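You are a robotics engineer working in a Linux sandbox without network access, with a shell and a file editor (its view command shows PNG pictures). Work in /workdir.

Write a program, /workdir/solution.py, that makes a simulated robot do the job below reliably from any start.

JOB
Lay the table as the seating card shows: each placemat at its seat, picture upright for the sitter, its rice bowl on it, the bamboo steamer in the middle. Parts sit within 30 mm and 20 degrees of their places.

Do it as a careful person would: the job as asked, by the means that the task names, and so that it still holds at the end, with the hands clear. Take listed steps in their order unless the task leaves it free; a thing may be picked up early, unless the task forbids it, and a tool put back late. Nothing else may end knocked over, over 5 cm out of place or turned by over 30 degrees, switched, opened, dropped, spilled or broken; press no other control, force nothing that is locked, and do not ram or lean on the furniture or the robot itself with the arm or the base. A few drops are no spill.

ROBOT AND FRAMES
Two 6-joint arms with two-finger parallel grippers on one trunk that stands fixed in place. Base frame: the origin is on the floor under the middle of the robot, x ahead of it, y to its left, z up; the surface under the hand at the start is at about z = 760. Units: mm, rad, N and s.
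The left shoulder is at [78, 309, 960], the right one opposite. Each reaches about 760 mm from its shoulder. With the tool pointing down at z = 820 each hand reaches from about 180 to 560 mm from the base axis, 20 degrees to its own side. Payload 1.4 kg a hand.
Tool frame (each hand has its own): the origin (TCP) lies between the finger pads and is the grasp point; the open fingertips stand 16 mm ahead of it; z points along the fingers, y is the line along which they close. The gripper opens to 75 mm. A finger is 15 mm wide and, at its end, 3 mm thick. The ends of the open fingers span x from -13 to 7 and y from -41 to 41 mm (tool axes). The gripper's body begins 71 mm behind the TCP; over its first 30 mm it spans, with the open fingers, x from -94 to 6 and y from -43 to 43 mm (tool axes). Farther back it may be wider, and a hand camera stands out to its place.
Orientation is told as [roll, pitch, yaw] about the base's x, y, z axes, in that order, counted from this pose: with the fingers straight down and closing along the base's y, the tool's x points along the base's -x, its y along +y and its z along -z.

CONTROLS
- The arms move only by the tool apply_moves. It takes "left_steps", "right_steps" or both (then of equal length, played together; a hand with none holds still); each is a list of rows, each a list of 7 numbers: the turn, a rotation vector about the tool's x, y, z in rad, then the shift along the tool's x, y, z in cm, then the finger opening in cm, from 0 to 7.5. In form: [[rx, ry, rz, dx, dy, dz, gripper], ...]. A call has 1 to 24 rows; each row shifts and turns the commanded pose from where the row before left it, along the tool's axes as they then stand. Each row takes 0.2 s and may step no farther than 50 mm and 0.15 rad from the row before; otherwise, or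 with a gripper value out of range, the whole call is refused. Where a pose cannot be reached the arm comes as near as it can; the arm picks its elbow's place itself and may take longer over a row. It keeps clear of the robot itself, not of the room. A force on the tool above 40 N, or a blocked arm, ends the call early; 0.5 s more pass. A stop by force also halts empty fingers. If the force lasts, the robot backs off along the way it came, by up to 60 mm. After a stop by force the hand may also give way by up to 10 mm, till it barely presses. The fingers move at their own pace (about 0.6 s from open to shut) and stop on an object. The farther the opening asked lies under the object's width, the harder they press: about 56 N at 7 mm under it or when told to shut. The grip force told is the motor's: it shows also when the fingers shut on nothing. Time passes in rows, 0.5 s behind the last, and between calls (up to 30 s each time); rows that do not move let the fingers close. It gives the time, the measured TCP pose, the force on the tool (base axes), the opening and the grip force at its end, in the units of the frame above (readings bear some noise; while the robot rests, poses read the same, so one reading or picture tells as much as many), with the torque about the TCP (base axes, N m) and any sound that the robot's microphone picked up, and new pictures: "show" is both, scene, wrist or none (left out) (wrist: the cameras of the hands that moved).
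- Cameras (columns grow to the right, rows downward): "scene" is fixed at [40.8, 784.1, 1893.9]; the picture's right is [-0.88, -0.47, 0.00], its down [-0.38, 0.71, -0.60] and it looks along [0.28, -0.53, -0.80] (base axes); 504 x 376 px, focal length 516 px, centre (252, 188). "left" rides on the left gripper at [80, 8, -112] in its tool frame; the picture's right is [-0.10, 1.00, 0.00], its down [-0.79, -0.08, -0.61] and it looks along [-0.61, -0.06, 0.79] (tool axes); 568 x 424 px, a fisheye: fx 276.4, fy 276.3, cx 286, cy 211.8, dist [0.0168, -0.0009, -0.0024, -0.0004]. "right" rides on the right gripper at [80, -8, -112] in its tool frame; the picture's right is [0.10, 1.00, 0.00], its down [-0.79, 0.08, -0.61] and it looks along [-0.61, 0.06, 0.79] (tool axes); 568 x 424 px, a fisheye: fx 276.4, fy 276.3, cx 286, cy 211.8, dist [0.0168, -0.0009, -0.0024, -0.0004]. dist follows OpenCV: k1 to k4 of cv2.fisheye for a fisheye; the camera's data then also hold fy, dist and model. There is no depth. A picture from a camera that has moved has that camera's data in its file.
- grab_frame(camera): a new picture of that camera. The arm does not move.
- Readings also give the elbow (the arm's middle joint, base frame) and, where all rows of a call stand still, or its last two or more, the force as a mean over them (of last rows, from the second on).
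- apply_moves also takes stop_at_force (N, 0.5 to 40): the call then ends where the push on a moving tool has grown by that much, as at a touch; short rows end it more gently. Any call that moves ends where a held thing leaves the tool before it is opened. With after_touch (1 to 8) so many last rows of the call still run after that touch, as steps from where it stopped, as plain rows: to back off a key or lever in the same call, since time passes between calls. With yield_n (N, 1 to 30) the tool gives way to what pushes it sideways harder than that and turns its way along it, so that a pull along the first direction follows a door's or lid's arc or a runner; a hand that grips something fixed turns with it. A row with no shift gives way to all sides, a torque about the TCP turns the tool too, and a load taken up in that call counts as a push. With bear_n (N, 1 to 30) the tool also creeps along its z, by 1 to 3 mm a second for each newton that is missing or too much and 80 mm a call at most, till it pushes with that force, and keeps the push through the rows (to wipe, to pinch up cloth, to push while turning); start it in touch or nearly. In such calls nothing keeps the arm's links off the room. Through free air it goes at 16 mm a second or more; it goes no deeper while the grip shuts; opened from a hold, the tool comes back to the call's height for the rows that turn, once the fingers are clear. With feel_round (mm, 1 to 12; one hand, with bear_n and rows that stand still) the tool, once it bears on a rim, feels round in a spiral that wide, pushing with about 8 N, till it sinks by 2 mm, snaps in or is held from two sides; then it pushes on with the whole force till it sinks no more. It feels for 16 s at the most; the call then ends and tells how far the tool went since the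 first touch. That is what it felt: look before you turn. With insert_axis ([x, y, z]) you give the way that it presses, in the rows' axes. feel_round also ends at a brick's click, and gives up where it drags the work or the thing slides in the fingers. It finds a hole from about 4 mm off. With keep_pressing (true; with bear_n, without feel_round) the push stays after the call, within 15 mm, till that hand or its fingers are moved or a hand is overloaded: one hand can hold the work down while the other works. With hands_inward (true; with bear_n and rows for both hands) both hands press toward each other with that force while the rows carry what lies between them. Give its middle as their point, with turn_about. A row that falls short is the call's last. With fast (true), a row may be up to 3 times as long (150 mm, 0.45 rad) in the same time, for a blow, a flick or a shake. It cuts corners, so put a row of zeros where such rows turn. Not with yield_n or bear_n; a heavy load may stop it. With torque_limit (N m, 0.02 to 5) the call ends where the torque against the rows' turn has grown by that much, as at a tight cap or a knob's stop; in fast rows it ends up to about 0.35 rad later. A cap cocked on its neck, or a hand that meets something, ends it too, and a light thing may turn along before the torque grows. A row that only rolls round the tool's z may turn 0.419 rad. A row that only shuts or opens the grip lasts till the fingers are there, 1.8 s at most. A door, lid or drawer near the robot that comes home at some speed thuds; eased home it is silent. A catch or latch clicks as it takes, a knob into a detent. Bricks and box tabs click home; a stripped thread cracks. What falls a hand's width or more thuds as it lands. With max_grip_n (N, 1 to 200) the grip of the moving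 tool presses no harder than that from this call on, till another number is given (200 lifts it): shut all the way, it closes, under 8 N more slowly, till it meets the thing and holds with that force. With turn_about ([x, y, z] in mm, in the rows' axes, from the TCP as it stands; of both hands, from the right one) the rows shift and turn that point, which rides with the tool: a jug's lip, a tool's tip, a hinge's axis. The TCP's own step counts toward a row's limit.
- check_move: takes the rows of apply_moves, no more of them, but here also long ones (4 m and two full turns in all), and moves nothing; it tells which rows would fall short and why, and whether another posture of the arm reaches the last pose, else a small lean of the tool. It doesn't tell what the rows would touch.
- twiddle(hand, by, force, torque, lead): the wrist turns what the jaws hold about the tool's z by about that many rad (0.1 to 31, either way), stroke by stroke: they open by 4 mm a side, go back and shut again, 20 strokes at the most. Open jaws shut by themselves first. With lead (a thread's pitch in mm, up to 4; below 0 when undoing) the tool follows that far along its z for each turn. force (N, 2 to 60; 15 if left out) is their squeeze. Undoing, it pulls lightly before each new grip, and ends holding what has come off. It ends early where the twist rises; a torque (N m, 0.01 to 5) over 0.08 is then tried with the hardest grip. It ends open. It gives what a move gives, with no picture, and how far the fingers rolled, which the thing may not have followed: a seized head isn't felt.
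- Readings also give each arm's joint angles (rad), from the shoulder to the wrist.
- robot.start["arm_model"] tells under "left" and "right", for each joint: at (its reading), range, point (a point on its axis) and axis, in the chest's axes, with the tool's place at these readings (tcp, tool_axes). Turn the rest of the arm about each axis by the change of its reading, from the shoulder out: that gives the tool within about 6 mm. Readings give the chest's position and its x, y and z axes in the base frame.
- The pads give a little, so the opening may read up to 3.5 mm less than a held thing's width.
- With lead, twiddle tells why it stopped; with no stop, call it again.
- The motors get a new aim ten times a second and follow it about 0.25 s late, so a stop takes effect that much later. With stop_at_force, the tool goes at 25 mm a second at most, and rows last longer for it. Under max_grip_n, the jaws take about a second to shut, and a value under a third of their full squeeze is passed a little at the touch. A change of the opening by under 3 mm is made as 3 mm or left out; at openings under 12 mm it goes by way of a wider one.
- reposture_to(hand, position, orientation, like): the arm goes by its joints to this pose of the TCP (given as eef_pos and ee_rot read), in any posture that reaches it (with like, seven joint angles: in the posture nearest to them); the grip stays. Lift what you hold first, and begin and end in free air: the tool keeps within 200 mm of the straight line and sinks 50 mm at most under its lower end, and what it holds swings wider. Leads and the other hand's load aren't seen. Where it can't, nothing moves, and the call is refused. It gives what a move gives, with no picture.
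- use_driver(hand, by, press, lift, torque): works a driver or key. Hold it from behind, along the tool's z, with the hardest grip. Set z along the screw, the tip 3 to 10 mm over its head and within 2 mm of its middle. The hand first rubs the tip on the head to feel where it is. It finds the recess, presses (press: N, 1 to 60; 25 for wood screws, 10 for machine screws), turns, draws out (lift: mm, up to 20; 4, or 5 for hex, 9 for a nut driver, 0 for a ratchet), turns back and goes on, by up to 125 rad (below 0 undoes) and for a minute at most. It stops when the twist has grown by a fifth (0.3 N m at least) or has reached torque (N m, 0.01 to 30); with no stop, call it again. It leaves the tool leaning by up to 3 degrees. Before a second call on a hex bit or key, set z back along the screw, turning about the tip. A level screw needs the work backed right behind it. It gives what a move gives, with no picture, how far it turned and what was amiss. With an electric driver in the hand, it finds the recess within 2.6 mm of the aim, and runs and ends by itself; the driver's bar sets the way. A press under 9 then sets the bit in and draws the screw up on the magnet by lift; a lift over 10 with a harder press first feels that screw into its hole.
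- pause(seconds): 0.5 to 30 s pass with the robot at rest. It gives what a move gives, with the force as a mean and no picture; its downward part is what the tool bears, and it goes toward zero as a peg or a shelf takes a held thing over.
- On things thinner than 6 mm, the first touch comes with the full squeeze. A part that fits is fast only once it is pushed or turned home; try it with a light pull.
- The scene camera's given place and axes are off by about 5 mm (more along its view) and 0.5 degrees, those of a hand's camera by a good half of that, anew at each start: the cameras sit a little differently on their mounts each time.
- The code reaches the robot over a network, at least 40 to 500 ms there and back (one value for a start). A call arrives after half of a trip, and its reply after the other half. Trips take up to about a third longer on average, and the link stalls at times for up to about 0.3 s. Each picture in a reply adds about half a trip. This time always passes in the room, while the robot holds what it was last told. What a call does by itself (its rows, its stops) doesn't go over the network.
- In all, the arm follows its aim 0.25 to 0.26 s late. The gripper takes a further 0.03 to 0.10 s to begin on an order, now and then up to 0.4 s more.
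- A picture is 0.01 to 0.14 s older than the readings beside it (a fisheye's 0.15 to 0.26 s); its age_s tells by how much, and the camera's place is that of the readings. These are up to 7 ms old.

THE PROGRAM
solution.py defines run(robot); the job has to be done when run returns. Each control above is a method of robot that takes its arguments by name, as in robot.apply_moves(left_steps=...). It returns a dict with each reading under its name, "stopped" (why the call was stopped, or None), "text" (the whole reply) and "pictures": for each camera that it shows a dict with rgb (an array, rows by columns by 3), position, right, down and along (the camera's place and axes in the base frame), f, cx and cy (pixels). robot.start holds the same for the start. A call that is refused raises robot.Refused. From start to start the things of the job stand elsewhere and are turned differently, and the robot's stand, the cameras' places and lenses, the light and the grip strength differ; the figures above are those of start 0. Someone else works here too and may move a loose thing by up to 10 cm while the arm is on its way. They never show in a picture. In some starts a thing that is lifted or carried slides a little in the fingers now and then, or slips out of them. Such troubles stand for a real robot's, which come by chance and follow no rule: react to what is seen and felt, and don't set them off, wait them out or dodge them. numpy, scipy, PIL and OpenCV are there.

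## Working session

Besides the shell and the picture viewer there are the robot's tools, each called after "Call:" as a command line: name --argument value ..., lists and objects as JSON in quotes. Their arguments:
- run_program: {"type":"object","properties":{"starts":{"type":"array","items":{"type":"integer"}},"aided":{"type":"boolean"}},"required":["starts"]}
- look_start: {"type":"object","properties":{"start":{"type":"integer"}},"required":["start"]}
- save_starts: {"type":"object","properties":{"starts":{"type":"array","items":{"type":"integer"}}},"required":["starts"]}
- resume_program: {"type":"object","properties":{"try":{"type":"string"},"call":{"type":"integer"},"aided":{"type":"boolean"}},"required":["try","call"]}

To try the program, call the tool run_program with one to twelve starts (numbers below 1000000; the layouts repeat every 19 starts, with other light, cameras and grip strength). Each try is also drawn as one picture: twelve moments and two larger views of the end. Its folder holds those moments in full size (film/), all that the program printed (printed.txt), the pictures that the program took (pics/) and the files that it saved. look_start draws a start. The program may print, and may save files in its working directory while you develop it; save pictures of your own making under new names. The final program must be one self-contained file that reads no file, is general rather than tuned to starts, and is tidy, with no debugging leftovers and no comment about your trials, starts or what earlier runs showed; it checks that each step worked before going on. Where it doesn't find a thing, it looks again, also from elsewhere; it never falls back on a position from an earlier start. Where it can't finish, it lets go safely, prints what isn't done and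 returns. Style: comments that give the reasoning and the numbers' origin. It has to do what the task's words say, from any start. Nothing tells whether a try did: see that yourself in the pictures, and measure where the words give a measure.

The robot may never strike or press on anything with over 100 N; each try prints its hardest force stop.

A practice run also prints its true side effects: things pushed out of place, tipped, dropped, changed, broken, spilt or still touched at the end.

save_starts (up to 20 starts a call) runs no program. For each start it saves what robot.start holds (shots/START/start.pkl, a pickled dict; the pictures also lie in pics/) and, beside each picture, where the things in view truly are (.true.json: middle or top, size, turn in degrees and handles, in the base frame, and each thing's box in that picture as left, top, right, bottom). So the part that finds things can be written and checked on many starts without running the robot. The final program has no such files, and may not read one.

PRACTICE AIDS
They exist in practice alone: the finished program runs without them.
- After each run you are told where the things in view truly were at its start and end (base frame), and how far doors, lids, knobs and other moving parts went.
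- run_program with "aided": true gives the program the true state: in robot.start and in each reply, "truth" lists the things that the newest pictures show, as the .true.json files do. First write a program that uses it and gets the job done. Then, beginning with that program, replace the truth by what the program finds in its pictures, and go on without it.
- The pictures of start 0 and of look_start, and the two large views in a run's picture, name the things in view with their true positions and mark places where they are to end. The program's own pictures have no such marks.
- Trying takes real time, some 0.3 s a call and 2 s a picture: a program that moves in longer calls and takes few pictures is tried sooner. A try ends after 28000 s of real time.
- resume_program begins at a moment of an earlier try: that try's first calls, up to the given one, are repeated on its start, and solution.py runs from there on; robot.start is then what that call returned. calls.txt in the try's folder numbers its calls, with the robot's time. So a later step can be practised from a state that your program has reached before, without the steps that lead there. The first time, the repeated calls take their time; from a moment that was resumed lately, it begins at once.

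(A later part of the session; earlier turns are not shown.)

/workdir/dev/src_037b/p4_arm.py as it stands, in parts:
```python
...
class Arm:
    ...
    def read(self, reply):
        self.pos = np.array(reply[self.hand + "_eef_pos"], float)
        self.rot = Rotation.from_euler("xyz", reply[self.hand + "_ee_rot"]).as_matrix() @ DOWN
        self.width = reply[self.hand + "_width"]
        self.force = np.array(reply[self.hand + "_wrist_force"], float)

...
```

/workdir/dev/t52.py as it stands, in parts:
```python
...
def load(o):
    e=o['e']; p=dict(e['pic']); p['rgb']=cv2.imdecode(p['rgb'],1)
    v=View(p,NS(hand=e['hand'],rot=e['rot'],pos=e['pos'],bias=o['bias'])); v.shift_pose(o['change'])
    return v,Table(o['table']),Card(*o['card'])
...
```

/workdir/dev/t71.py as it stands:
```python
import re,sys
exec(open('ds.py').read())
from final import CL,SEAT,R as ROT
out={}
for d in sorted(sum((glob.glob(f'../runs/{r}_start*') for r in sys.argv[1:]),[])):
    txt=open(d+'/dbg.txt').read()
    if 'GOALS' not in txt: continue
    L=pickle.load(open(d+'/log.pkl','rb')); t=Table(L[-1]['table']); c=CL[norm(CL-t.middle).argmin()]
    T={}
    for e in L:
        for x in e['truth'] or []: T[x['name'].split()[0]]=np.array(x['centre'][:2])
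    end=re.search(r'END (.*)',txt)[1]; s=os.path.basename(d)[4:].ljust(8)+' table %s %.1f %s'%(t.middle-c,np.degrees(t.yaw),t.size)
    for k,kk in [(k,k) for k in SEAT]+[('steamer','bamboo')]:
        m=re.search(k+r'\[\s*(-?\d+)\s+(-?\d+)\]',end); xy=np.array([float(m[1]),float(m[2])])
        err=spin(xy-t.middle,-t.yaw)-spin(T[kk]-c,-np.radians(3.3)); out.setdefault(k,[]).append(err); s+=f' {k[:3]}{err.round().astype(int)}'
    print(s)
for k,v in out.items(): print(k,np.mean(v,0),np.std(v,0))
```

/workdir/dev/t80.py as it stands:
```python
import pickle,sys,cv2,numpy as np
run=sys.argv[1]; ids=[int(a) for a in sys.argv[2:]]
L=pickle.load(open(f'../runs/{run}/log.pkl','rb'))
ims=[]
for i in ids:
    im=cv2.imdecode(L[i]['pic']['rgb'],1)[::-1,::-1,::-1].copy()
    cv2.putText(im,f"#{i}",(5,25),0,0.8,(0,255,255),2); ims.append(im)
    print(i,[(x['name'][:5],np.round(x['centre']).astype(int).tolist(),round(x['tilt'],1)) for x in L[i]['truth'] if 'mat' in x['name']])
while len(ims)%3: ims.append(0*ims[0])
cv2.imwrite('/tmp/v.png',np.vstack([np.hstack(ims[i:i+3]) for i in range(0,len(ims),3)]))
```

View /tmp/v.png

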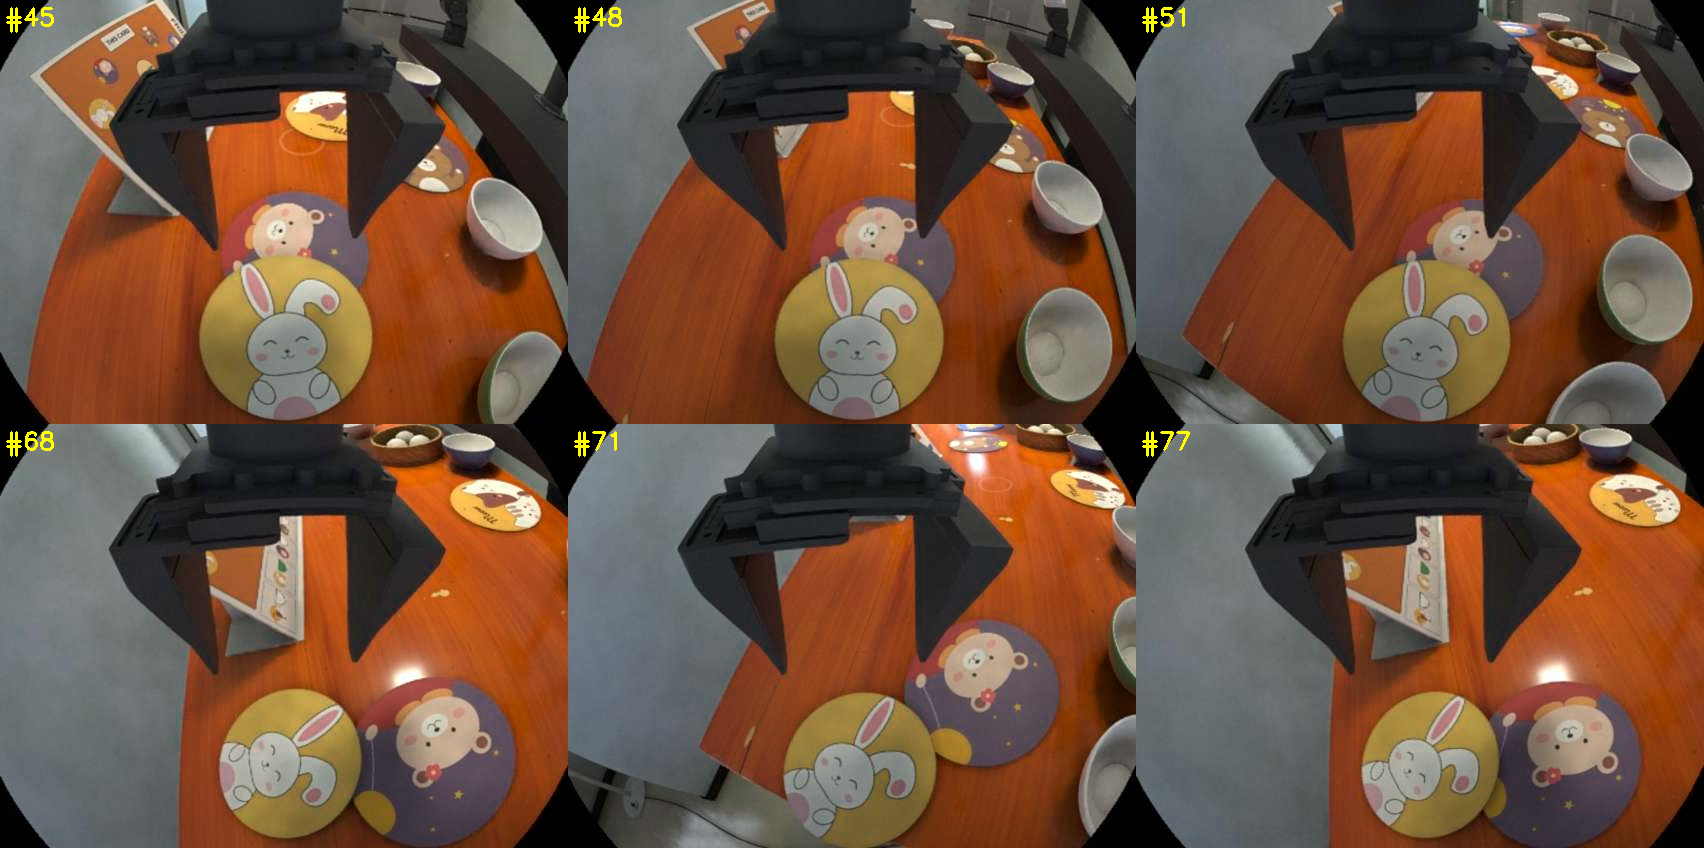

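```bash
cd /workdir/dev; cat > t81.py <<'EOF'
import pickle,sys,re,glob,numpy as np
norm=np.linalg.norm
rows=[]
for d in sorted(glob.glob('../runs/03[3478]_start*')):
    try: L=pickle.load(open(d+'/log.pkl','rb'))
    except Exception: continue
    T=open(d+'/dbg.txt').read()
    known={}; hist=[]
    for e in L:
        for x in e['truth'] or []:
            if 'mat' in x['name']: known[x['name'].split()[0]]=np.array(x['centre'])
        hist.append(dict(known))
    for blk in T.split('\nSTEP ')[1:]:
        m=re.match(r'(\d+) c(\d+) t\d+ peel a mat off (\w) (\w+)\[\s*(-?\d+)\s+(-?\d+)\s*\].*?press \[\s*(-?\d+)\.\s+(-?\d+)\.\] rho (\d+) move \[\s*(-?\d+)\.\s+(-?\d+)\.\]',blk)
        lk=re.findall(r'look#(\d+)',blk)
        if not m or not lk or 'slide err' not in blk: continue
        i=int(lk[0]); a,b=hist[i-1],hist[min(int(lk[min(1,len(lk)-1)]),i+1)]
        nm=m[4]; 
        if nm not in a: continue
        p=np.array([int(m[5])+int(m[7]),int(m[6])+int(m[8])]); mv=np.array([int(m[10]),int(m[11])])
        low=[k for k in a if k!=nm and norm(a[k][:2]-a[nm][:2])<168 and a[k][2]<a[nm][2]]
        if not low: continue
        rho=norm(p-a[nm][:2]); g=min(norm(p-a[k][:2]) for k in low)-85
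        up=norm(b[nm][:2]-a[nm][:2]); lo=max(norm(b[k][:2]-a[k][:2]) for k in low)
        rows.append((d[8:],int(m[1]),nm,len(low),min(norm(a[k][:2]-a[nm][:2]) for k in low),rho,g,(85-rho)/(85-rho+max(g,0.1)),norm(mv),up,lo,min(norm(b[k][:2]-b[nm][:2]) for k in low)))
for nm in ('brown','dog','rabbit'):
    R=[r for r in rows if r[2]==nm]
    print(nm,len(R))
    for lo,hi in ((-9,.15),(.15,.25),(.25,.35),(.35,.5),(.5,2)):
        S=[r for r in R if lo<=r[7]<hi]
        print('  share',lo,hi,'n',len(S),'came along',sum(r[10]>8+.4*r[9] for r in S),'some',sum(r[10]>12 for r in S),'unmoved',sum(r[9]<12 for r in S),'freed',sum(r[11]>168 for r in S))
for r in rows:
    if r[10]>12 or r[9]<12: print(r[0],r[1],r[2],r[3],'d %.0f rho %.0f g %.0f share %.2f move %.0f up %.0f low %.0f d_after %.0f'%r[4:])
EOF
python3 t81.py; python3 t80.py 038_start57 0 2 3 12 13 25
```

```text
brown 55
  share -9 0.15 n 2 came along 0 some 0 unmoved 0 freed 2
  share 0.15 0.25 n 6 came along 0 some 0 unmoved 0 freed 5
  share 0.25 0.35 n 8 came along 0 some 1 unmoved 0 freed 5
  share 0.35 0.5 n 25 came along 1 some 1 unmoved 0 freed 16
  share 0.5 2 n 14 came along 1 some 1 unmoved 0 freed 9
dog 67
  share -9 0.15 n 0 came along 0 some 0 unmoved 0 freed 0
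  share 0.15 0.25 n 4 came along 0 some 0 unmoved 0 freed 3
  share 0.25 0.35 n 12 came along 0 some 0 unmoved 2 freed 9
  share 0.35 0.5 n 25 came along 0 some 0 unmoved 1 freed 17
  share 0.5 2 n 26 came along 2 some 2 unmoved 2 freed 6
rabbit 68
  share -9 0.15 n 1 came along 0 some 0 unmoved 0 freed 1
  share 0.15 0.25 n 14 came along 3 some 6 unmoved 0 freed 9
  share 0.25 0.35 n 19 came along 4 some 13 unmoved 0 freed 6
  share 0.35 0.5 n 29 came along 6 some 17 unmoved 0 freed 16
  share 0.5 2 n 5 came along 2 some 4 unmoved 0 freed 2
033_start16 7 rabbit 1 d 56 rho 69 g 31 share 0.34 move 160 up 154 low 18 d_after 191
033_start20 8 brown 2 d 32 rho 72 g 18 share 0.42 move 170 up 47 low 30 d_after 57
033_start24 10 dog 1 d 113 rho 61 g 2 share 0.92 move 250 up 264 low 176 d_after 109
033_start24 11 dog 1 d 109 rho 60 g 17 share 0.59 move 260 up 256 low 155 d_after 106
033_start24 17 rabbit 1 d 67 rho 59 g 36 share 0.42 move 150 up 150 low 28 d_after 182
033_start7 12 rabbit 1 d 27 rho 73 g 14 share 0.45 move 120 up 107 low 32 d_after 102
033_start7 13 rabbit 1 d 102 rho 62 g 56 share 0.29 move 130 up 125 low 13 d_after 205
034_start23 8 rabbit 1 d 30 rho 75 g 18 share 0.36 move 210 up 178 low 28 d_after 166
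034_start25 21 rabbit 1 d 89 rho 58 g 48 share 0.36 move 120 up 115 low 113 d_after 91
034_start29 10 rabbit 1 d 58 rho 68 g 29 share 0.37 move 160 up 147 low 28 d_after 175
034_start33 9 rabbit 1 d 19 rho 76 g 8 share 0.54 move 160 up 119 low 23 d_after 115
034_start33 11 rabbit 1 d 115 rho 54 g 43 share 0.42 move 110 up 98 low 20 d_after 174
034_start36 8 rabbit 1 d 51 rho 61 g 11 share 0.69 move 170 up 152 low 13 d_after 186
034_start37 12 rabbit 1 d 84 rho 62 g 58 share 0.28 move 120 up 113 low 15 d_after 180
037_start39 10 rabbit 1 d 158 rho 62 g 98 share 0.19 move 40 up 27 low 13 d_after 171
037_start40 9 rabbit 1 d 26 rho 80 g 20 share 0.21 move 210 up 184 low 33 d_after 167
037_start42 9 dog 1 d 25 rho 74 g 11 share 0.51 move 179 up 9 low 0 d_after 32
037_start42 13 rabbit 1 d 55 rho 67 g 28 share 0.39 move 180 up 158 low 17 d_after 176
037_start46 17 rabbit 1 d 40 rho 69 g 21 share 0.43 move 170 up 163 low 20 d_after 184
037_start50 8 rabbit 1 d 55 rho 61 g 28 share 0.46 move 170 up 157 low 51 d_after 148
037_start50 9 rabbit 1 d 148 rho 60 g 91 share 0.22 move 60 up 54 low 54 d_after 150
037_start50 10 rabbit 1 d 150 rho 63 g 81 share 0.21 move 60 up 46 low 24 d_after 168
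037_start51 5 dog 1 d 25 rho 80 g 14 share 0.26 move 130 up 0 low 0 d_after 25
037_start51 6 dog 1 d 25 rho 75 g 9 share 0.52 move 130 up 3 low 1 d_after 28
037_start51 12 rabbit 1 d 75 rho 63 g 52 share 0.30 move 150 up 131 low 73 d_after 130
037_start56 17 rabbit 1 d 36 rho 72 g 22 share 0.38 move 180 up 77 low 17 d_after 95
037_start56 19 rabbit 1 d 95 rho 63 g 39 share 0.36 move 130 up 104 low 32 d_after 164
038_start45 5 rabbit 1 d 9 rho 57 g -21 share 1.00 move 120 up 103 low 99 d_after 9
038_start59 5 rabbit 1 d 34 rho 77 g 19 share 0.30 move 190 up 179 low 69 d_after 128
038_start59 11 dog 1 d 24 rho 78 g 14 share 0.32 move 170 up 10 low 1 d_after 33
038_start60 6 brown 2 d 19 rho 76 g 7 share 0.57 move 150 up 16 low 18 d_after 22
038_start60 7 brown 4 d 22 rho 79 g 15 share 0.29 move 170 up 146 low 19 d_after 141
038_start61 9 rabbit 1 d 46 rho 70 g 22 share 0.41 move 190 up 184 low 81 d_after 128
038_start61 15 dog 1 d 24 rho 76 g 12 share 0.43 move 190 up 9 low 0 d_after 31
038_start62 13 rabbit 1 d 98 rho 61 g 70 share 0.25 move 100 up 96 low 94 d_after 100
038_start62 14 rabbit 1 d 100 rho 64 g 70 share 0.23 move 100 up 93 low 92 d_after 102
038_start62 15 rabbit 1 d 102 rho 63 g 79 share 0.22 move 59 up 51 low 40 d_after 105
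038_start62 20 rabbit 1 d 105 rho 63 g 45 share 0.33 move 280 up 263 low 101 d_after 153
038_start62 21 rabbit 1 d 153 rho 61 g 37 share 0.39 move 260 up 287 low 135 d_after 159
038_start62 22 rabbit 1 d 159 rho 63 g 30 share 0.42 move 90 up 87 low 65 d_after 151
038_start62 23 rabbit 1 d 151 rho 72 g 34 share 0.28 move 260 up 229 low 105 d_after 142
038_start62 26 rabbit 1 d 142 rho 66 g 40 share 0.32 move 170 up 178 low 78 d_after 149
038_start62 27 rabbit 1 d 149 rho 61 g 28 share 0.46 move 70 up 74 low 61 d_after 149
038_start62 28 rabbit 1 d 149 rho 67 g 17 share 0.51 move 159 up 159 low 122 d_after 141
038_start62 29 rabbit 1 d 141 rho 68 g 24 share 0.41 move 140 up 141 low 115 d_after 132
038_start62 31 rabbit 1 d 132 rho 72 g 26 share 0.33 move 240 up 91 low 43 d_after 127
038_start62 33 rabbit 1 d 127 rho 62 g 28 share 0.46 move 170 up 181 low 98 d_after 135
038_start62 35 rabbit 1 d 135 rho 64 g 50 share 0.30 move 210 up 203 low 61 d_after 161
038_start62 36 rabbit 1 d 161 rho 61 g 55 share 0.30 move 70 up 68 low 57 d_after 156
038_start66 9 rabbit 1 d 107 rho 63 g 46 share 0.32 move 150 up 154 low 20 d_after 198
0 [('cat p', [504, -119, 762], 0), ('rabbi', [545, 67, 766], 0), ('pink ', [553, 69, 762], 0), ('brown', [491, -38, 770], 0), ('dog p', [524, -104, 766], 0)]
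2 [('cat p', [504, -119, 762], 0), ('rabbi', [545, 67, 766], 0), ('pink ', [553, 69, 762], 0), ('brown', [491, -38, 770], 0), ('dog p', [524, -104, 766], 0)]
3 [('cat p', [504, -119, 762], 0), ('rabbi', [545, 67, 766], 0), ('pink ', [553, 69, 762], 0), ('brown', [491, -38, 770], 0), ('dog p', [524, -104, 766], 0)]
12 [('cat p', [504, -119, 762], 0), ('rabbi', [545, 67, 766], 0), ('pink ', [553, 69, 762], 0), ('brown', [491, -38, 770], 0), ('dog p', [524, -104, 766], 0)]
13 [('cat p', [504, -119, 762], 0), ('rabbi', [545, 67, 766], 0), ('pink ', [553, 69, 762], 0), ('brown', [491, -38, 770], 0), ('dog p', [524, -104, 766], 0)]
25 [('cat p', [504, -119, 762], 0), ('rabbi', [545, 67, 766], 0), ('pink ', [553, 69, 762], 0), ('brown', [491, -38, 770], 0), ('dog p', [524, -104, 766], 0)]
```

View /tmp/v.png

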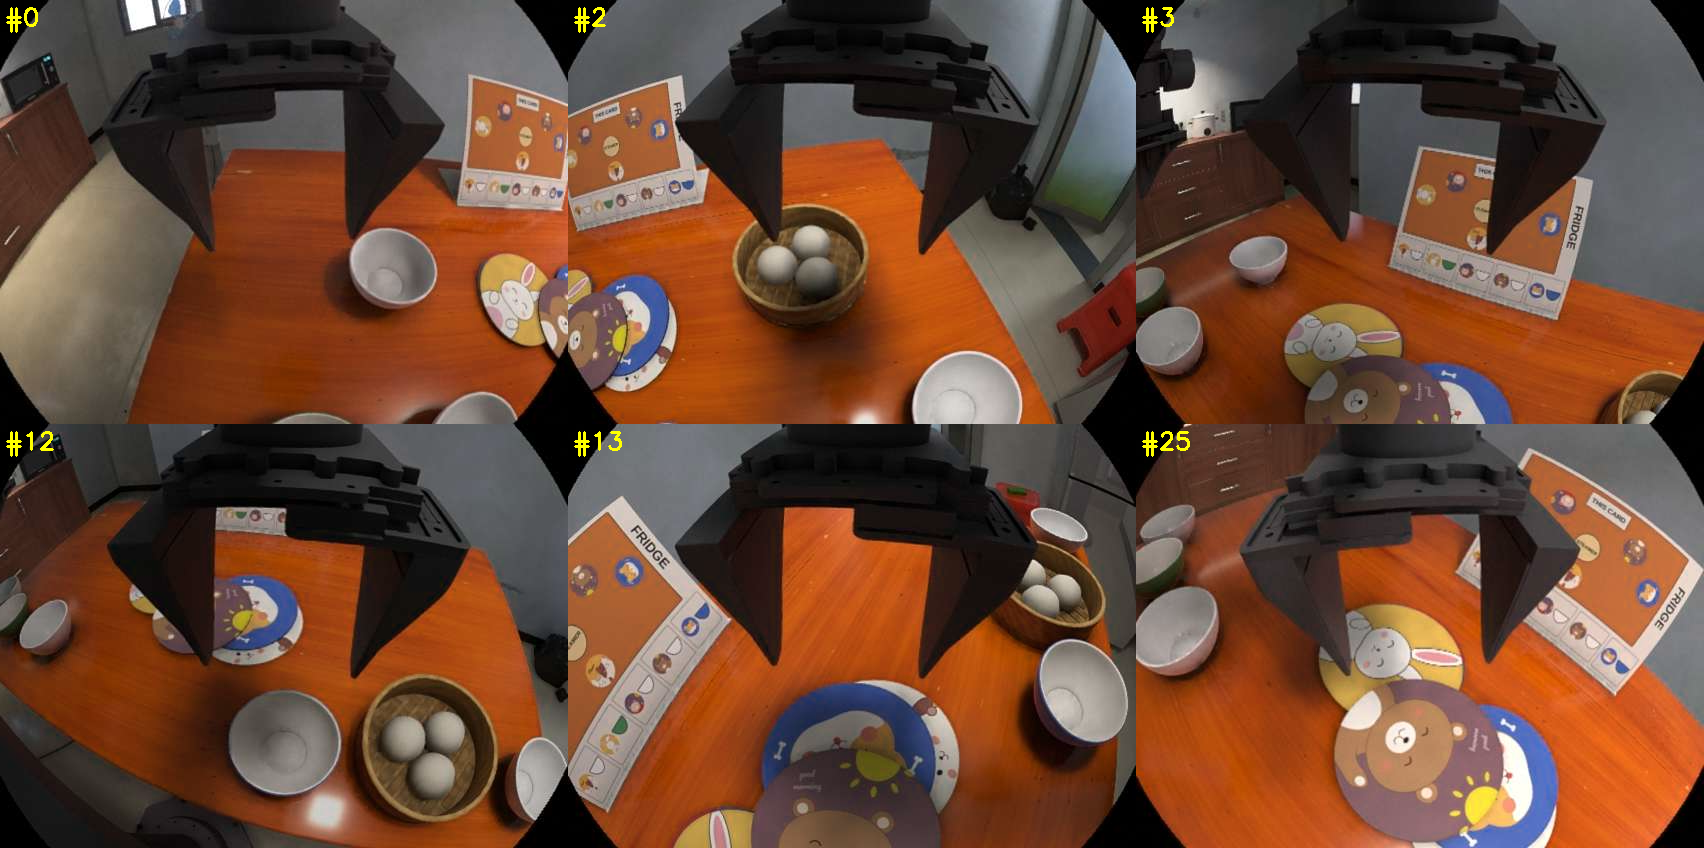

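```bash
cd /workdir; for s in 60 61; do grep -n -B5 -A3 "HINDERED.*stopped" runs/038_start$s/dbg.txt | cut -c1-400; echo ======; done; python3 dev/brief.py runs/038_start68 0 9 | cut -c1-300; python3 dev/final.py 038 | cut -c1-220
```

```text
229-  look#84 r
230-  look#85 l
231-STEP 27 c483 t942 set a bowl in its place l bowl[272 349] to [477. 432.]  
232-  hover [('bowl', array([269., 346.]), 4), ('bowl', array([254., 189.]), 10)] [-3. -3.]
233-  grasp [-0. -2. -1.] width 12.8
234:  HINDERED ['time: 955.3', "left joints allow a turn about the tool's z of: [2.967, -1.396]", 'stops so far: 1, the hardest at 40 N', 'stopped in row 1 (left hand): the force on the tool passed its limit at 40 N (the readings are from after the stop); the commanded pose is now the measured one'] [299. 300. 808.] [299. 302. 809.] [ -3.  23. 107. 191.  14. -38.]
235-  look#87 l
236-STEP 28 c493 t959 set a bowl in its place l bowl[271 352] to [476. 432.]  
237-  hover [('bowl', array([266., 354.]), 4)] [-6.  2.]
======
110-  look#42 r
111-STEP 15 c239 t413 peel a mat off r dog[ 522 -100]a-45/1 to [ 648. -192.]  press [76.  0.] rho 76 move [ 103. -160.] tilt 0.65 rolls [-1. -1.]
112-  hover [] None
113-  bare 1554 6
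114-  slide err [  9. -10.] lead [ 3. -4.] z 764 F 10
115:  HINDERED ['time: 428.9', "right joints allow a turn about the tool's z of: [2.967, -1.047]", 'stops so far: 1, the hardest at 40 N', 'stopped in row 3 (right hand): the force on the tool passed its limit at 40 N (the readings are from after the stop); the commanded pose is now the measured one'] [ 618. -130.  785.] [ 636. -212.  746.] [ 13.  63.  56. 148.  -4. -54.]
116-  look#44 r bowl[387 294]d[-2 11] dog[524 -90]a-36/1d[ 3 10]
117-  look#45 r
118-STEP 16 c252 t438 peel a mat off l dog[526 -92]a-36/1 to [580.  63.]  press [ 0. 71.] rho 71 move [ 94. 153.] tilt 0.40 rolls [1. 1.]
======
table [516 -10] 3.33 [699 1242] [[0, 2, 3], [0, 1, 3], [0, 1, 2, 3], [0, 3], [0, 1], [0, 1], [0, 3]]
card [-11 -496 -11 496 -241 -0 144 275 143 -278] [-27 -1] [10 6 7 9 8]
card view right 470 [0, 3] (([768, -3]), 3.24) True
MAP bowl[278 410] bowl[238 171] brown[462 33]a-81/3 dog[464 -41]/1 mat[441 -47] steamer[499 -380] bowl[277 -465] bowl[248 -253] bowl[471 333] rabbit[556 108]a3 bias [1 -1 1 1 2 -1] [-2 0 2 -0 -2 -2]

0 c12 t18 park r bowl[277 -465] to [336 -362]  => h [0 14] #6 r bowl[325 -345]d[-11 17]
1 c28 t59 park r steamer[499 -378] to [326 -523]  => h [1 -4] #8 r #9 l
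2 c47 t87 park l bowl[471 333] to [329 279]  => h [1 -1] #11 l #12 r
3 c66 t120 peel r brown[463 34]a-81/3 to [389 107] rho 60 tilt 0.25 => #14 r brown[383 102]a-75/1d[-6 -5] dog[467 -43]a-24/1d[1 -2] #15 r #16 r
4 c85 t149 skim r rabbit[558 108]a3 to [575 91]  => thick 7.4 5.5 6.9 6.8 6.5 6.5 8.5 #18 r rabbit[570 94]a3d[-5 3] #19 r
5 c110 t189 skim r rabbit[571 97]a3 to [558 117]  => thick 8.2 4.7 7.7 6.9 7.9 11.7 9.9 #21 r +mat[564 106] rabbit[553 118]a-0/1d[-5 1]
6 c132 t219 peel l brown[383 105]a-75/1 to [383 143] rho 60 tilt 0.20 => #23 l brown[387 144]a-78d[4 1] #24 r
7 c149 t248 peel r dog[468 -37]a-24/1 to [570 -168] rho 75 tilt 0.30 => #26 r dog[568 -171]a33d[-2 -3] cat[441 -44]a-39d[-2 -2]
8 c163 t273 drag r dog[568 -171]a33 to [533 -505] turn 31 rho 52 tilt 0.05 => #28 r dog[550 -488]a-24d[16 18]
start45  cat 11/  3 b11/11 | rab  6/ -2 b 8/ 2 | dog  3/  2 b17/15 | pin 13/  5 b 2/13 | bro  1/  4 b12/10 | st  7/22 | worst 17 mm 5 deg card 31/3
start57  cat 200/ 63 b215/222 | rab 416/ 23 b174/478 | dog 408/ 48 b212/489 | pin 248/ -2 b141/238 | bro 338/105 b 9/338 | st 427/440 | worst 489 mm 105 deg card 0/0
start58  cat  9/  2 b12/11 | rab  4/  9 b 4/ 4 | dog  6/  2 b 7/10 | pin 14/  4 b10/ 5 | bro  3/  3 b 9/ 8 | st 11/18 | worst 14 mm 9 deg card 41/-10
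start59  cat 15/  4 b15/10 | rab  6/ -2 b 2/ 5 | dog  5/  2 b 4/ 4 | pin 10/  3 b10/ 4 | bro  5/ -1 b 6/ 5 | st 17/15 | worst 17 mm 4 deg card 22/0
start60  cat 12/ -5 b12/ 2 | rab  7/ -4 b11/ 4 | dog  6/ -8 b11/ 9 | pin  5/ -2 b 9/ 4 | bro 11/ -2 b16/ 5 | st  2/27 | worst 16 mm 8 deg card 22/6
start61  cat  2/ -8 b10/11 | rab  7/ -5 b11/ 6 | dog  4/ -4 b 5/ 9 | pin 18/  2 b12/ 9 | bro  3/ -2 b 6/ 3 | st 11/16 | worst 18 mm 8 deg card 42/-11
start62  cat 62/ -1 b137/159 | rab 177/-31 b130/289 | dog 71/  4 b195/153 | pin 234/-82 b234/134 | bro 64/  0 b409/390 | st 334/353 | worst 409 mm 82 deg card 23/-2
start63  cat  4/ -4 b13/ 9 | rab  3/  3 b 6/ 7 | dog  9/ -1 b 7/14 | pin 13/  3 b11/ 2 | bro  7/-10 b 4/11 | st  9/18 | worst 14 mm 10 deg card 13/2
start65  cat 11/ -2 b 3/ 9 | rab 12/  7 b16/ 7 | dog  2/  0 b 4/ 2 | pin  9/ -6 b 8/12 | bro 16/  5 b12/10 | st  7/22 | worst 16 mm 7 deg card 18/6
start66  cat  4/  9 b 1/ 4 | rab  6/  1 b 7/ 4 | dog  9/ -7 b 9/ 6 | pin 17/ -3 b13/ 5 | bro  7/ -2 b 6/ 3 | st  5/23 | worst 17 mm 9 deg card 7/3
start67  cat 12/  4 b 9/ 5 | rab  4/ 10 b 5/ 4 | dog  9/  1 b 5/10 | pin  3/  3 b 6/ 9 | bro  4/ -5 b 7/ 6 | st  4/27 | worst 12 mm 10 deg card 1/0
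start68  cat 20/  3 b21/ 4 | rab 10/ 10 b 6/ 6 | dog  5/  0 b 2/ 5 | pin 10/ -4 b13/ 4 | bro  9/ -9 b 5/ 9 | st 10/30 | worst 21 mm 10 deg card 0/0
```

```bash
cd /workdir; python3 dev/brief.py runs/038_start45 3 30 | cut -c1-230; grep -c HINDERED runs/038_start*/dbg.txt; grep -h "out of reach" runs/038_start*/dbg.txt | cut -c1-330 | awk 'NR<=12'
```

```text
3 c65 t138 card l card to (([730, 94]), 6.34)  => 
   card (([731, 98]), 5.53) expected [730 94] 6.34
4 c77 t163 card l card to (([731, 84]), 7.17)  => 
   card (([732, 85]), 6.66) expected [731 84] 7.17 #16 l rabbit[500 123]a-21/1d[-1 -10] #17 l brown[444 25]a-99/4d[4 -8] #18 l #19 l #20 r #21 l 
   SEARCH ['no mat lies rightly at the seat at [479 531]', 'no mat lies rightly at the seat at [530 -460]', 'no mat lies rightly at the seat at [275 23]', 'no mat lies rightly at the seat at [645 320]', 'no mat lies rightly at the
5 c104 t217 peel l rabbit[500 125]a-21/2 to [511 225] rho 60 tilt 0.25 => #24 l -mat[428 51]/1 brown[433 42]a-123/2d[-11 18] dog[472 -43]a-42/1d[-2 1] rabbit[518 231]a-3d[6 6]
6 c119 t243 skim l rabbit[518 231]a-3 to [517 207]  => thick 7.9 3.8 4.2 4.3 6.1 6.0 6.9 #26 l +pink[524 227] brown[427 31]a-114/2d[-6 -11] rabbit[517 173]a-0/1d[0 -34]
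7 c140 t277 peel l brown[427 31]a-114/2 to [346 71] rho 60 tilt 0.20 => #28 l #29 r dog[470 -36]a-45/1d[-1 10] mat[448 -51]d[-2 9]
8 c156 t307 peel r dog[470 -36]a-45/1 to [596 -129] rho 76 tilt 0.50 => #31 r brown[347 73]a-111d[0 0] dog[506 -15]a-6/1d[-90 114] #32 r
9 c174 t339 peel r dog[508 -10]a-6/1 to [571 -202] rho 63 tilt 0.35 => #34 r dog[599 -196]a42d[28 6] cat[448 -53]a-60d[2 -1]
10 c189 t365 drag r dog[599 -196]a42 to [530 -460] turn 44 rho 64 tilt 0.10 => #36 r dog[528 -446]a-15d[-1 14]
11 c206 t395 TURN r dog[528 -446]a-15 to [528 -394] turn -13 rho 75 tilt 0.00 => #38 r dog[529 -387]a-9d[1 7]
12 c220 t418 drag r dog[529 -387]a-9 to [530 -460] turn -7 rho 52 tilt 0.30 => #40 r dog[531 -456]a-3d[1 4] #41 l
13 c235 t445 peel l rabbit[517 168]a-0/1 to [569 77] rho 65 tilt 0.55 => #43 l rabbit[570 86]a-0/1d[1 8] pink[525 226]a21d[1 3] #44 l -bowl[281 441] +bowl[514 208] ERR rice b[280 439]z789t0 map bowl[333 577] da0 #45 l -bowl[514 20
   SEARCH ['1 bowl not found', 'no mat lies rightly at the seat at [479 531]', 'no mat lies rightly at the seat at [275 23]', 'no mat lies rightly at the seat at [645 320]', 'no mat lies rightly at the seat at [673 -233]', 'no bow
14 c256 t486 peel r rabbit[569 82]a-0/1 to [584 44] rho 60 tilt 0.40 => #49 r bowl[284 259]d[-9 29] rabbit[586 58]a-3d[3 15] ERR rice b[293 231]z789t0 map bowl[284 259] da0 
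   card (([732, 85]), 6.60) expected [732 85] 6.66
15 c271 t517 drag l pink[524 231]a21 to [647 335] turn 13 rho 35 tilt 0.35 => #52 l pink[655 332]a12d[7 -3] ERR rice b[293 231]z789t0 map bowl[284 259] da0 
   card (([732, 85]), 6.68) expected [732 85] 6.60
16 c290 t550 TURN l pink[655 332]a12 to [619 371] turn 10 rho 75 tilt 0.40 => #55 l pink[625 374]a-3d[6 3] ERR rice b[293 231]z789t0 map bowl[284 259] da0 
   card (([732, 85]), 6.65) expected [732 85] 6.68
17 c306 t576 drag l pink[625 374]a-3 to [647 335] turn 0 rho 15 tilt 0.40 => #58 l pink[653 339]a-3d[5 3] ERR rice b[293 231]z789t0 map bowl[284 259] da0 
   card (([732, 85]), 6.56) expected [732 85] 6.65
18 c321 t602 drag l pink[653 339]a-3 to [647 335] turn 0 rho 75 tilt 0.25 => #61 l pink[653 338]a-3d[5 3] 
   card (([732, 85]), 6.67) expected [732 85] 6.56
19 c336 t624 drag l pink[653 338]a-3 to [647 335] turn 0 rho 75 tilt 0.25 => #64 l pink[652 338]a-3d[5 3] 
   card (([732, 85]), 6.60) expected [732 85] 6.67
20 c350 t646 drag l pink[652 338]a-3 to [647 335] turn 0 rho 75 tilt 0.25 => #67 l pink[652 338]a-3d[5 3] 
   card (([732, 85]), 6.65) expected [732 85] 6.60
21 c365 t670 drag l pink[652 338]a-3 to [647 335] turn 0 rho 75 tilt 0.25 => #70 l pink[652 338]a-3d[5 2] 
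   card (([732, 84]), 6.65) expected [732 85] 6.65
22 c380 t692 drag l pink[652 338]a-3 to [647 335] turn 0 rho 75 tilt 0.25 => #73 l pink[651 337]a-3d[3 2] 
   card (([732, 85]), 6.73) expected [732 84] 6.65
23 c394 t714 drag l rabbit[587 50]a-3 to [477 472] turn 4 rho 35 tilt 0.40 => #76 l rabbit[488 501]a3d[11 29] 
   card (([732, 85]), 6.71) expected [732 85] 6.73
24 c416 t755 drag l rabbit[488 501]a3 to [479 531] turn 0 rho 35 tilt 0.20 => #79 l rabbit[480 529]a3d[1 -1] #80 r bowl[290 244]d[5 -15] brown[346 83]a-111d[-1 11] bowl[281 452]d[-1 12]
25 c431 t781 aside r cat[449 -55]a-60 to [413 -100] turn -28 rho 75 tilt 0.25 => #82 r cat[408 -98]a-42d[-5 2]
26 c444 t804 drag l brown[347 81]a-111 to [533 52] turn -56 rho 75 tilt 0.20 => #84 l brown[566 47]a-75d[33 -5] bowl[375 -512]d[-3 -8]
27 c462 t835 drag r brown[566 47]a-75 to [593 -154] turn -42 rho 64 tilt 0.55 => #86 r brown[597 -12]a-36d[4 141] 
   card (([732, 85]), 6.75) expected [732 85] 6.71
28 c482 t875 drag r brown[597 -12]a-36 to [673 -233] turn -31 rho 64 tilt 0.65 => #89 r brown[672 -229]a-3d[-1 4] 
   card (([733, 86]), 6.69) expected [732 85] 6.75 #91 l
29 c504 t916 drag l cat[406 -101]a-42 to [275 23] turn -36 rho 75 tilt 0.40 => #93 l cat[285 19]d[10 -4] #94 l bowl[292 231]d[2 -12] cat[285 19]a-3d[-1 -0] bowl[281 442]d[0 -11] #95 r
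runs/038_start45/dbg.txt:0
runs/038_start57/dbg.txt:2
runs/038_start58/dbg.txt:0
runs/038_start59/dbg.txt:0
runs/038_start60/dbg.txt:2
runs/038_start61/dbg.txt:1
runs/038_start62/dbg.txt:0
runs/038_start63/dbg.txt:0
runs/038_start65/dbg.txt:1
runs/038_start66/dbg.txt:0
runs/038_start67/dbg.txt:0
runs/038_start68/dbg.txt:0
  HINDERED ['time: 135.7', "right hand out of reach, approached as far as the arm can: row 1 (row 1: the arm can't take that pose from this posture; short by 0.0 mm and 0.052 rad)", "right joints allow a turn about the tool's z of: [0.698, -3.665]"] [ 289. -378.  802.] [ 303. -379.  802.] [-28.  11. 124. 177.   1.  76.]
  HINDERED ['time: 1059.5', "right hand out of reach, approached as far as the arm can: row 1 (row 1: the arm can't take that pose from this posture; short by 0.0 mm and 0.052 rad)", "right joints allow a turn about the tool's z of: [1.222, -2.967]", 'stops so far: 1, the hardest at 40 N'] [ 449. -139.  803.] [ 458. -128.  802.]
  HINDERED ['time: 1039.3', "right hand out of reach, approached as far as the arm can: row 1 (row 1: the arm can't take that pose from this posture; short by 0.0 mm and 0.087 rad)", "right joints allow a turn about the tool's z of: [0.524, -3.491]"] [426. -18. 807.] [440.   0. 802.] [ 33.  54.  53. 177.   0.  82.]
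```

```bash
cd /workdir; awk '/^STEP .*park/{p=1} /^STEP .*(drag|peel|skim|set a|turn a)/{p=0} p' runs/038_start68/dbg.txt | tail -n +19 | sed 's/ERR pink.*//' | cut -c1-260; cd dev; python3 t71.py 037 | tail -8 | cut -c1-200; python3 t71.py 038 | tail -8 | cut -c1-200; python3 t70.py 038 | tail -5 | cut -c1-200
```

```text
  look#11 l 
  look#12 r 
STEP 22 c390 t625 park a bowl l bowl[595 253] to [291. 417.]  
  hover [] None
  look#61 l -bowl[595 253] pink[653 256]a18d[  9 -17] ERR rice b[284. 408.]z789t0 map bowl[328 277] da0
SEARCH ['1 bowl not found', 'no mat lies rightly at the seat at [644. 273.]', 'no bowl stands at [ 677. -278.]', 'no bowl stands at [644. 273.]', 'no bowl stands at [ 535. -506.]', 'no bowl stands at [274. -22.]', 'no steamer stands at [497. -12.]']
  look#62 l +bowl[566 232] ERR rice b[284. 408.]z789t0 map bowl[329 278] da0
STEP 23 c396 t636 park a bowl l bowl[566 232] to [291. 417.]  
  hover [] None
  grasp [-0.  0. -2.] width 0.0
  look#64 l bowl[593 249]d[27 17] ERR rice b[284. 408.]z789t0 map bowl[329 278] da0
STEP 24 c406 t653 park a bowl l bowl[593 249] to [291. 417.]  
  hover [] None
  look#66 l ERR rice b[284. 408.]z789t0 map bowl[329 278] da0
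  look#67 l -bowl[593 251] ERR rice b[284. 408.]z789t0 map bowl[329 278] da0
SEARCH ['1 bowl not found', 'no mat lies rightly at the seat at [644. 273.]', 'no bowl stands at [ 677. -278.]', 'no bowl stands at [644. 273.]', 'no bowl stands at [ 535. -506.]', 'no bowl stands at [273. -18.]', 'no steamer stands at [497. -12.]']
  look#68 l +bowl[565 232] ERR rice b[284. 408.]z789t0 map bowl[329 278] da0
STEP 25 c414 t666 park a bowl l bowl[565 232] to [291. 417.]  
  hover [] None
  grasp [-1.  2. -2.] width 0.0
  look#70 l -bowl[565 232] ERR rice b[284. 408.]z789t0 map bowl[329 278] da0
SEARCH ['1 bowl not found', 'no mat lies rightly at the seat at [644. 273.]', 'no bowl stands at [ 677. -278.]', 'no bowl stands at [644. 273.]', 'no bowl stands at [ 535. -506.]', 'no bowl stands at [272. -18.]', 'no steamer stands at [497. -12.]']
  look#71 l ERR rice b[284. 408.]z789t0 map bowl[329 278] da0
  look#72 l +bowl[282 411]
STEP 28 c452 t729 park a bowl l bowl[584 273] to [205. 522.]  
  hover [] None
  look#78 l -bowl[584 273] pink[636 278]a3d[-7  5] ERR rice b[ 327. -350.]z789t0 map bowl[ 248 -254] da0
SEARCH ['1 bowl not found', 'no bowl stands at [640. 276.]', 'no bowl stands at [ 535. -506.]', 'no bowl stands at [473. 487.]', 'no bowl stands at [272. -17.]', 'no steamer stands at [497. -12.]']
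  look#79 l ERR rice b[ 327. -350.]z789t0 map bowl[ 247 -255] da0
  look#80 l ERR rice b[ 327. -350.]z789t0 map bowl[ 247 -255] da0
  look#81 l ERR rice b[ 327. -350.]z789t0 map bowl[ 247 -255] da0
  look#82 l ERR rice b[ 327. -350.]z789t0 map bowl[ 247 -255] da0
  look#83 r +bowl[ 328 -360]
  look#84 r dog[ 538 -505]a-0d[-2  8] bowl[ 326 -351]d[-2  9]
  look#85 r
  look#86 r
  look#87 r
  look#88 r
start51  table [-3.4  4.5] 3.7 [ 700.2 1239.6] cat[  5 -14] rab[ 6 -5] dog[ 1 -3] pin[ 3 -4] bro[ 3 -8] ste[  4 -12]
start56  table [-5.3 -4.4] 3.3 [ 703.6 1241.7] cat[-1  0] rab[3 4] dog[0 3] pin[2 2] bro[1 3] ste[2 3]
cat [0.4 0.8] [2.4 7.4]
rabbit [2.4 0.2] [2. 3.]
dog [-1.   0.6] [1.9 3. ]
pink [1.2 0.3] [2. 4.]
brown [-0.1 -0.1] [1.9 3.6]
steamer [-0.4  2.1] [2.3 6.5]
start45  table [-4.5 -5.8] 2.9 [ 699.1 1241.2] cat[2 5] rab[1 4] dog[3 4] pin[2 4] bro[1 3] ste[2 3]
bowl | 0 | 60 | deep | 0 | 9 | slip.inward -5.4+-1.8 | slip.fwd -5.7+-2.4 | e.inward -3.2+-2.0 | e.fwd -3.9+-2.3 | off.inward 1.3+-1.3 | off.fwd -2.2+-1.2 | maperr.inward -3.2+-1.3 | maperr.fwd -0.7+-
bowl | 0 | 60 | deep | 1 | 39 | slip.inward -1.3+-4.4 | slip.fwd -4.2+-3.0 | e.inward 1.8+-3.9 | e.fwd -3.0+-2.8 | off.inward 1.8+-1.4 | off.fwd -1.9+-1.5 | maperr.inward -3.2+-1.6 | maperr.fwd -0.5+-
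bowl | 60 | 150 | deep | 1 | 12 | slip.inward 1.5+-5.9 | slip.fwd -2.4+-4.5 | e.inward 1.7+-6.4 | e.fwd -1.0+-4.7 | off.inward 2.2+-5.2 | off.fwd 0.1+-3.4 | maperr.inward -0.7+-4.3 | maperr.fwd -1.1+-
steamer | 0 | 60 | deep | 0 | 1 | slip.inward -0.5+-0.0 | slip.fwd -12.0+-0.0 | e.inward -7.6+-0.0 | e.fwd -9.3+-0.0 | off.inward -1.9+-0.0 | off.fwd -3.1+-0.0 | maperr.inward 2.1+-0.0 | maperr.fwd -1Traceback (most recent call last):
  File "/workdir/dev/t71.py", line 14, in <module>
    m=re.search(k+r'\[\s*(-?\d+)\s+(-?\d+)\]',end); xy=np.array([float(m[1]),float(m[2])])
                                                                       ~^^^
TypeError: 'NoneType' object is not subscriptable
```

```bash
cd /workdir/dev; cat t64.py | head -30; grep -h "look#.* +bowl\|look#.* +steamer\|look#.* +mat" ../runs/03[478]_start*/dbg.txt | sed 's/ERR.*//' | wc -l; for d in ../runs/03[478]_start*; do grep -H "look#.* -bowl.* +bowl\|look#.* -steamer.* +steamer" $d/dbg.txt | sed 's/ERR.*//; s/..\/runs\///; s/\/dbg.txt//' | cut -c1-140; done; python3 t80.py 038_start68 59 62 68 >/dev/null; cp /tmp/v.png /tmp/v1.png;  python3 t80.py 038_start45 44 45 46 > /dev/null; python3 -c "
import cv2,numpy as np
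cv2.imwrite('/tmp/v.png',np.vstack([cv2.imread('/tmp/v1.png'),cv2.imread('/tmp/v.png')]))"
```

```text
exec(open('ds.py').read())
C=pickle.load(open('/tmp/C.pkl','rb'))
def get(e):
    v=View(e['p'],NS(hand=e['hand'],rot=e['rot'],pos=e['pos'],bias=e['bias'])); v.shift_pose(e['change']); return v,Card(*e['card']),Table(e['table'])
ORDER=[(-245,0),(-11,500),(145,278),(145,-279),(-11,-500)]
if __name__=='__main__':
  for run,i,e in C:
    view,card,table=get(e)
    flat = Flat(view, (-600, -780), (400, 680), 4.0, card.on_plan)
    on_plan = (np.abs(flat.xy) < np.array(TABLE_SIZE) / 2 - 20).all(-1)
    merit = flat.ring_merit(MAT_R, flat.seen) * on_plan
    spots = []; ms=[]
    while merit.max() > 0.08:
        ms.append(merit.max())
        spots.append(flat.best_ring(merit, MAT_R, on_plan)[0])
        merit[norm(flat.xy - spots[-1]) < 2 * MAT_R] = 0
    spots=np.array(spots[:6]); spots=[spots[norm(spots-o).argmin()] for o in ORDER]
    cells = [np.array([LEGEND_X, LEGEND_Y - i * LEGEND_WIDTH / 5]) for i in range(5)]
    s=f'{run[4:]:8}{i:2} {e["hand"][0]} m {ms[5]:.2f} {(ms+[0])[6]:.2f}'
    for b1,b2 in ((.1,.1),(10,3),(14,7)):
        P=[flat.picture(xy,flat.seen,blur=b1)[0] for xy in spots]; I=[flat.picture(xy,flat.seen,LEGEND_R/MAT_R,blur=b2) for xy in cells]
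        U=np.array([[compare(*ic,p)[0] for ic in I] for p in P]); d=np.diag(U); O=U+np.eye(5)*9
        swap=min((U[a,b]+U[b,a])/(U[a,a]+U[b,b]) for a in range(5) for b in range(a))
        s+=f' | {d.max():.2f} r {(d/O.min(1)).max():.2f} sw {1/swap:.2f}'
    print(s, 'cover %.2f'%min(ic[1].sum() for ic in I))
56
034_start23:  look#6 l -mat[483 -19]/2 -bowl[407 224] +bowl[418 316] brown[488 -33]a-102/3d[-9 -2] 
034_start23:  look#30 l -bowl[383 275] +bowl[486 196] rabbit[526 473]a9d[-1 -8] 
034_start23:  look#32 l -bowl[486 196] +bowl[389 277] brown[371  33]a-93d[ 2 -4]
034_start25:  look#25 r -bowl[ 314 -246] -bowl[ 270 -371] +bowl[ 285 -291] +bowl[ 242 -415] rabbit[522 107]a-3d[ -9 -10] cat[425 -68]d[-11 -
034_start25:  look#36 r -bowl[ 285 -291] -bowl[ 242 -415] +bowl[ 314 -247] +bowl[ 267 -369] cat[435 -55]a-45/1d[-8  3] 
034_start27:  look#92 r -steamer[444 -32] +steamer[501  29] bowl[273  15]d[  0 -10] brown[ 672 -237]a-0d[ 3 -8] cat[281  18]a-6d[ 1 -9] bowl
034_start30:  look#9 r -steamer[ 502 -380] +steamer[ 591 -379] dog[466 -37]a-21/1d[-11  -9] 
034_start33:  look#12 r -steamer[ 351 -343] +steamer[ 372 -410] 
037_start38:  look#9 r -bowl[ 322 -239] +bowl[ 313 -146] 
037_start39:  look#6 l -bowl[520 282] +bowl[487 242] 
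037_start49:  look#31 l -bowl[282 408] +bowl[594 246] 
037_start51:  look#9 r -steamer[ 556 -412] +steamer[ 497 -360] 
037_start56:  look#9 r -bowl[ 304 -250] +bowl[ 352 -188] 
038_start45:  look#44 l -bowl[281 441] +bowl[514 208] 
038_start57:  look#339 r -bowl[ 386 -579] +bowl[ 440 -554] 
038_start61:  look#6 r -bowl[ 351 -479] +bowl[ 358 -556] 
038_start66:  look#33 l -bowl[337 347] -pink[509 122]a-0 +bowl[468 160] rabbit[472 336]a81d[-29  23] 
038_start66:  look#63 r -bowl[241 477] +bowl[590 204] brown[ 611 -195]a-27d[-6  7] 
038_start66:  look#77 r -cat[391  38] -bowl[587 198] +bowl[242 472] +mat[354 103]
038_start68:  look#59 l -bowl[281 410] +bowl[595 253] 
038_start68:  look#76 l -bowl[ 323 -349] +bowl[584 273] 
```

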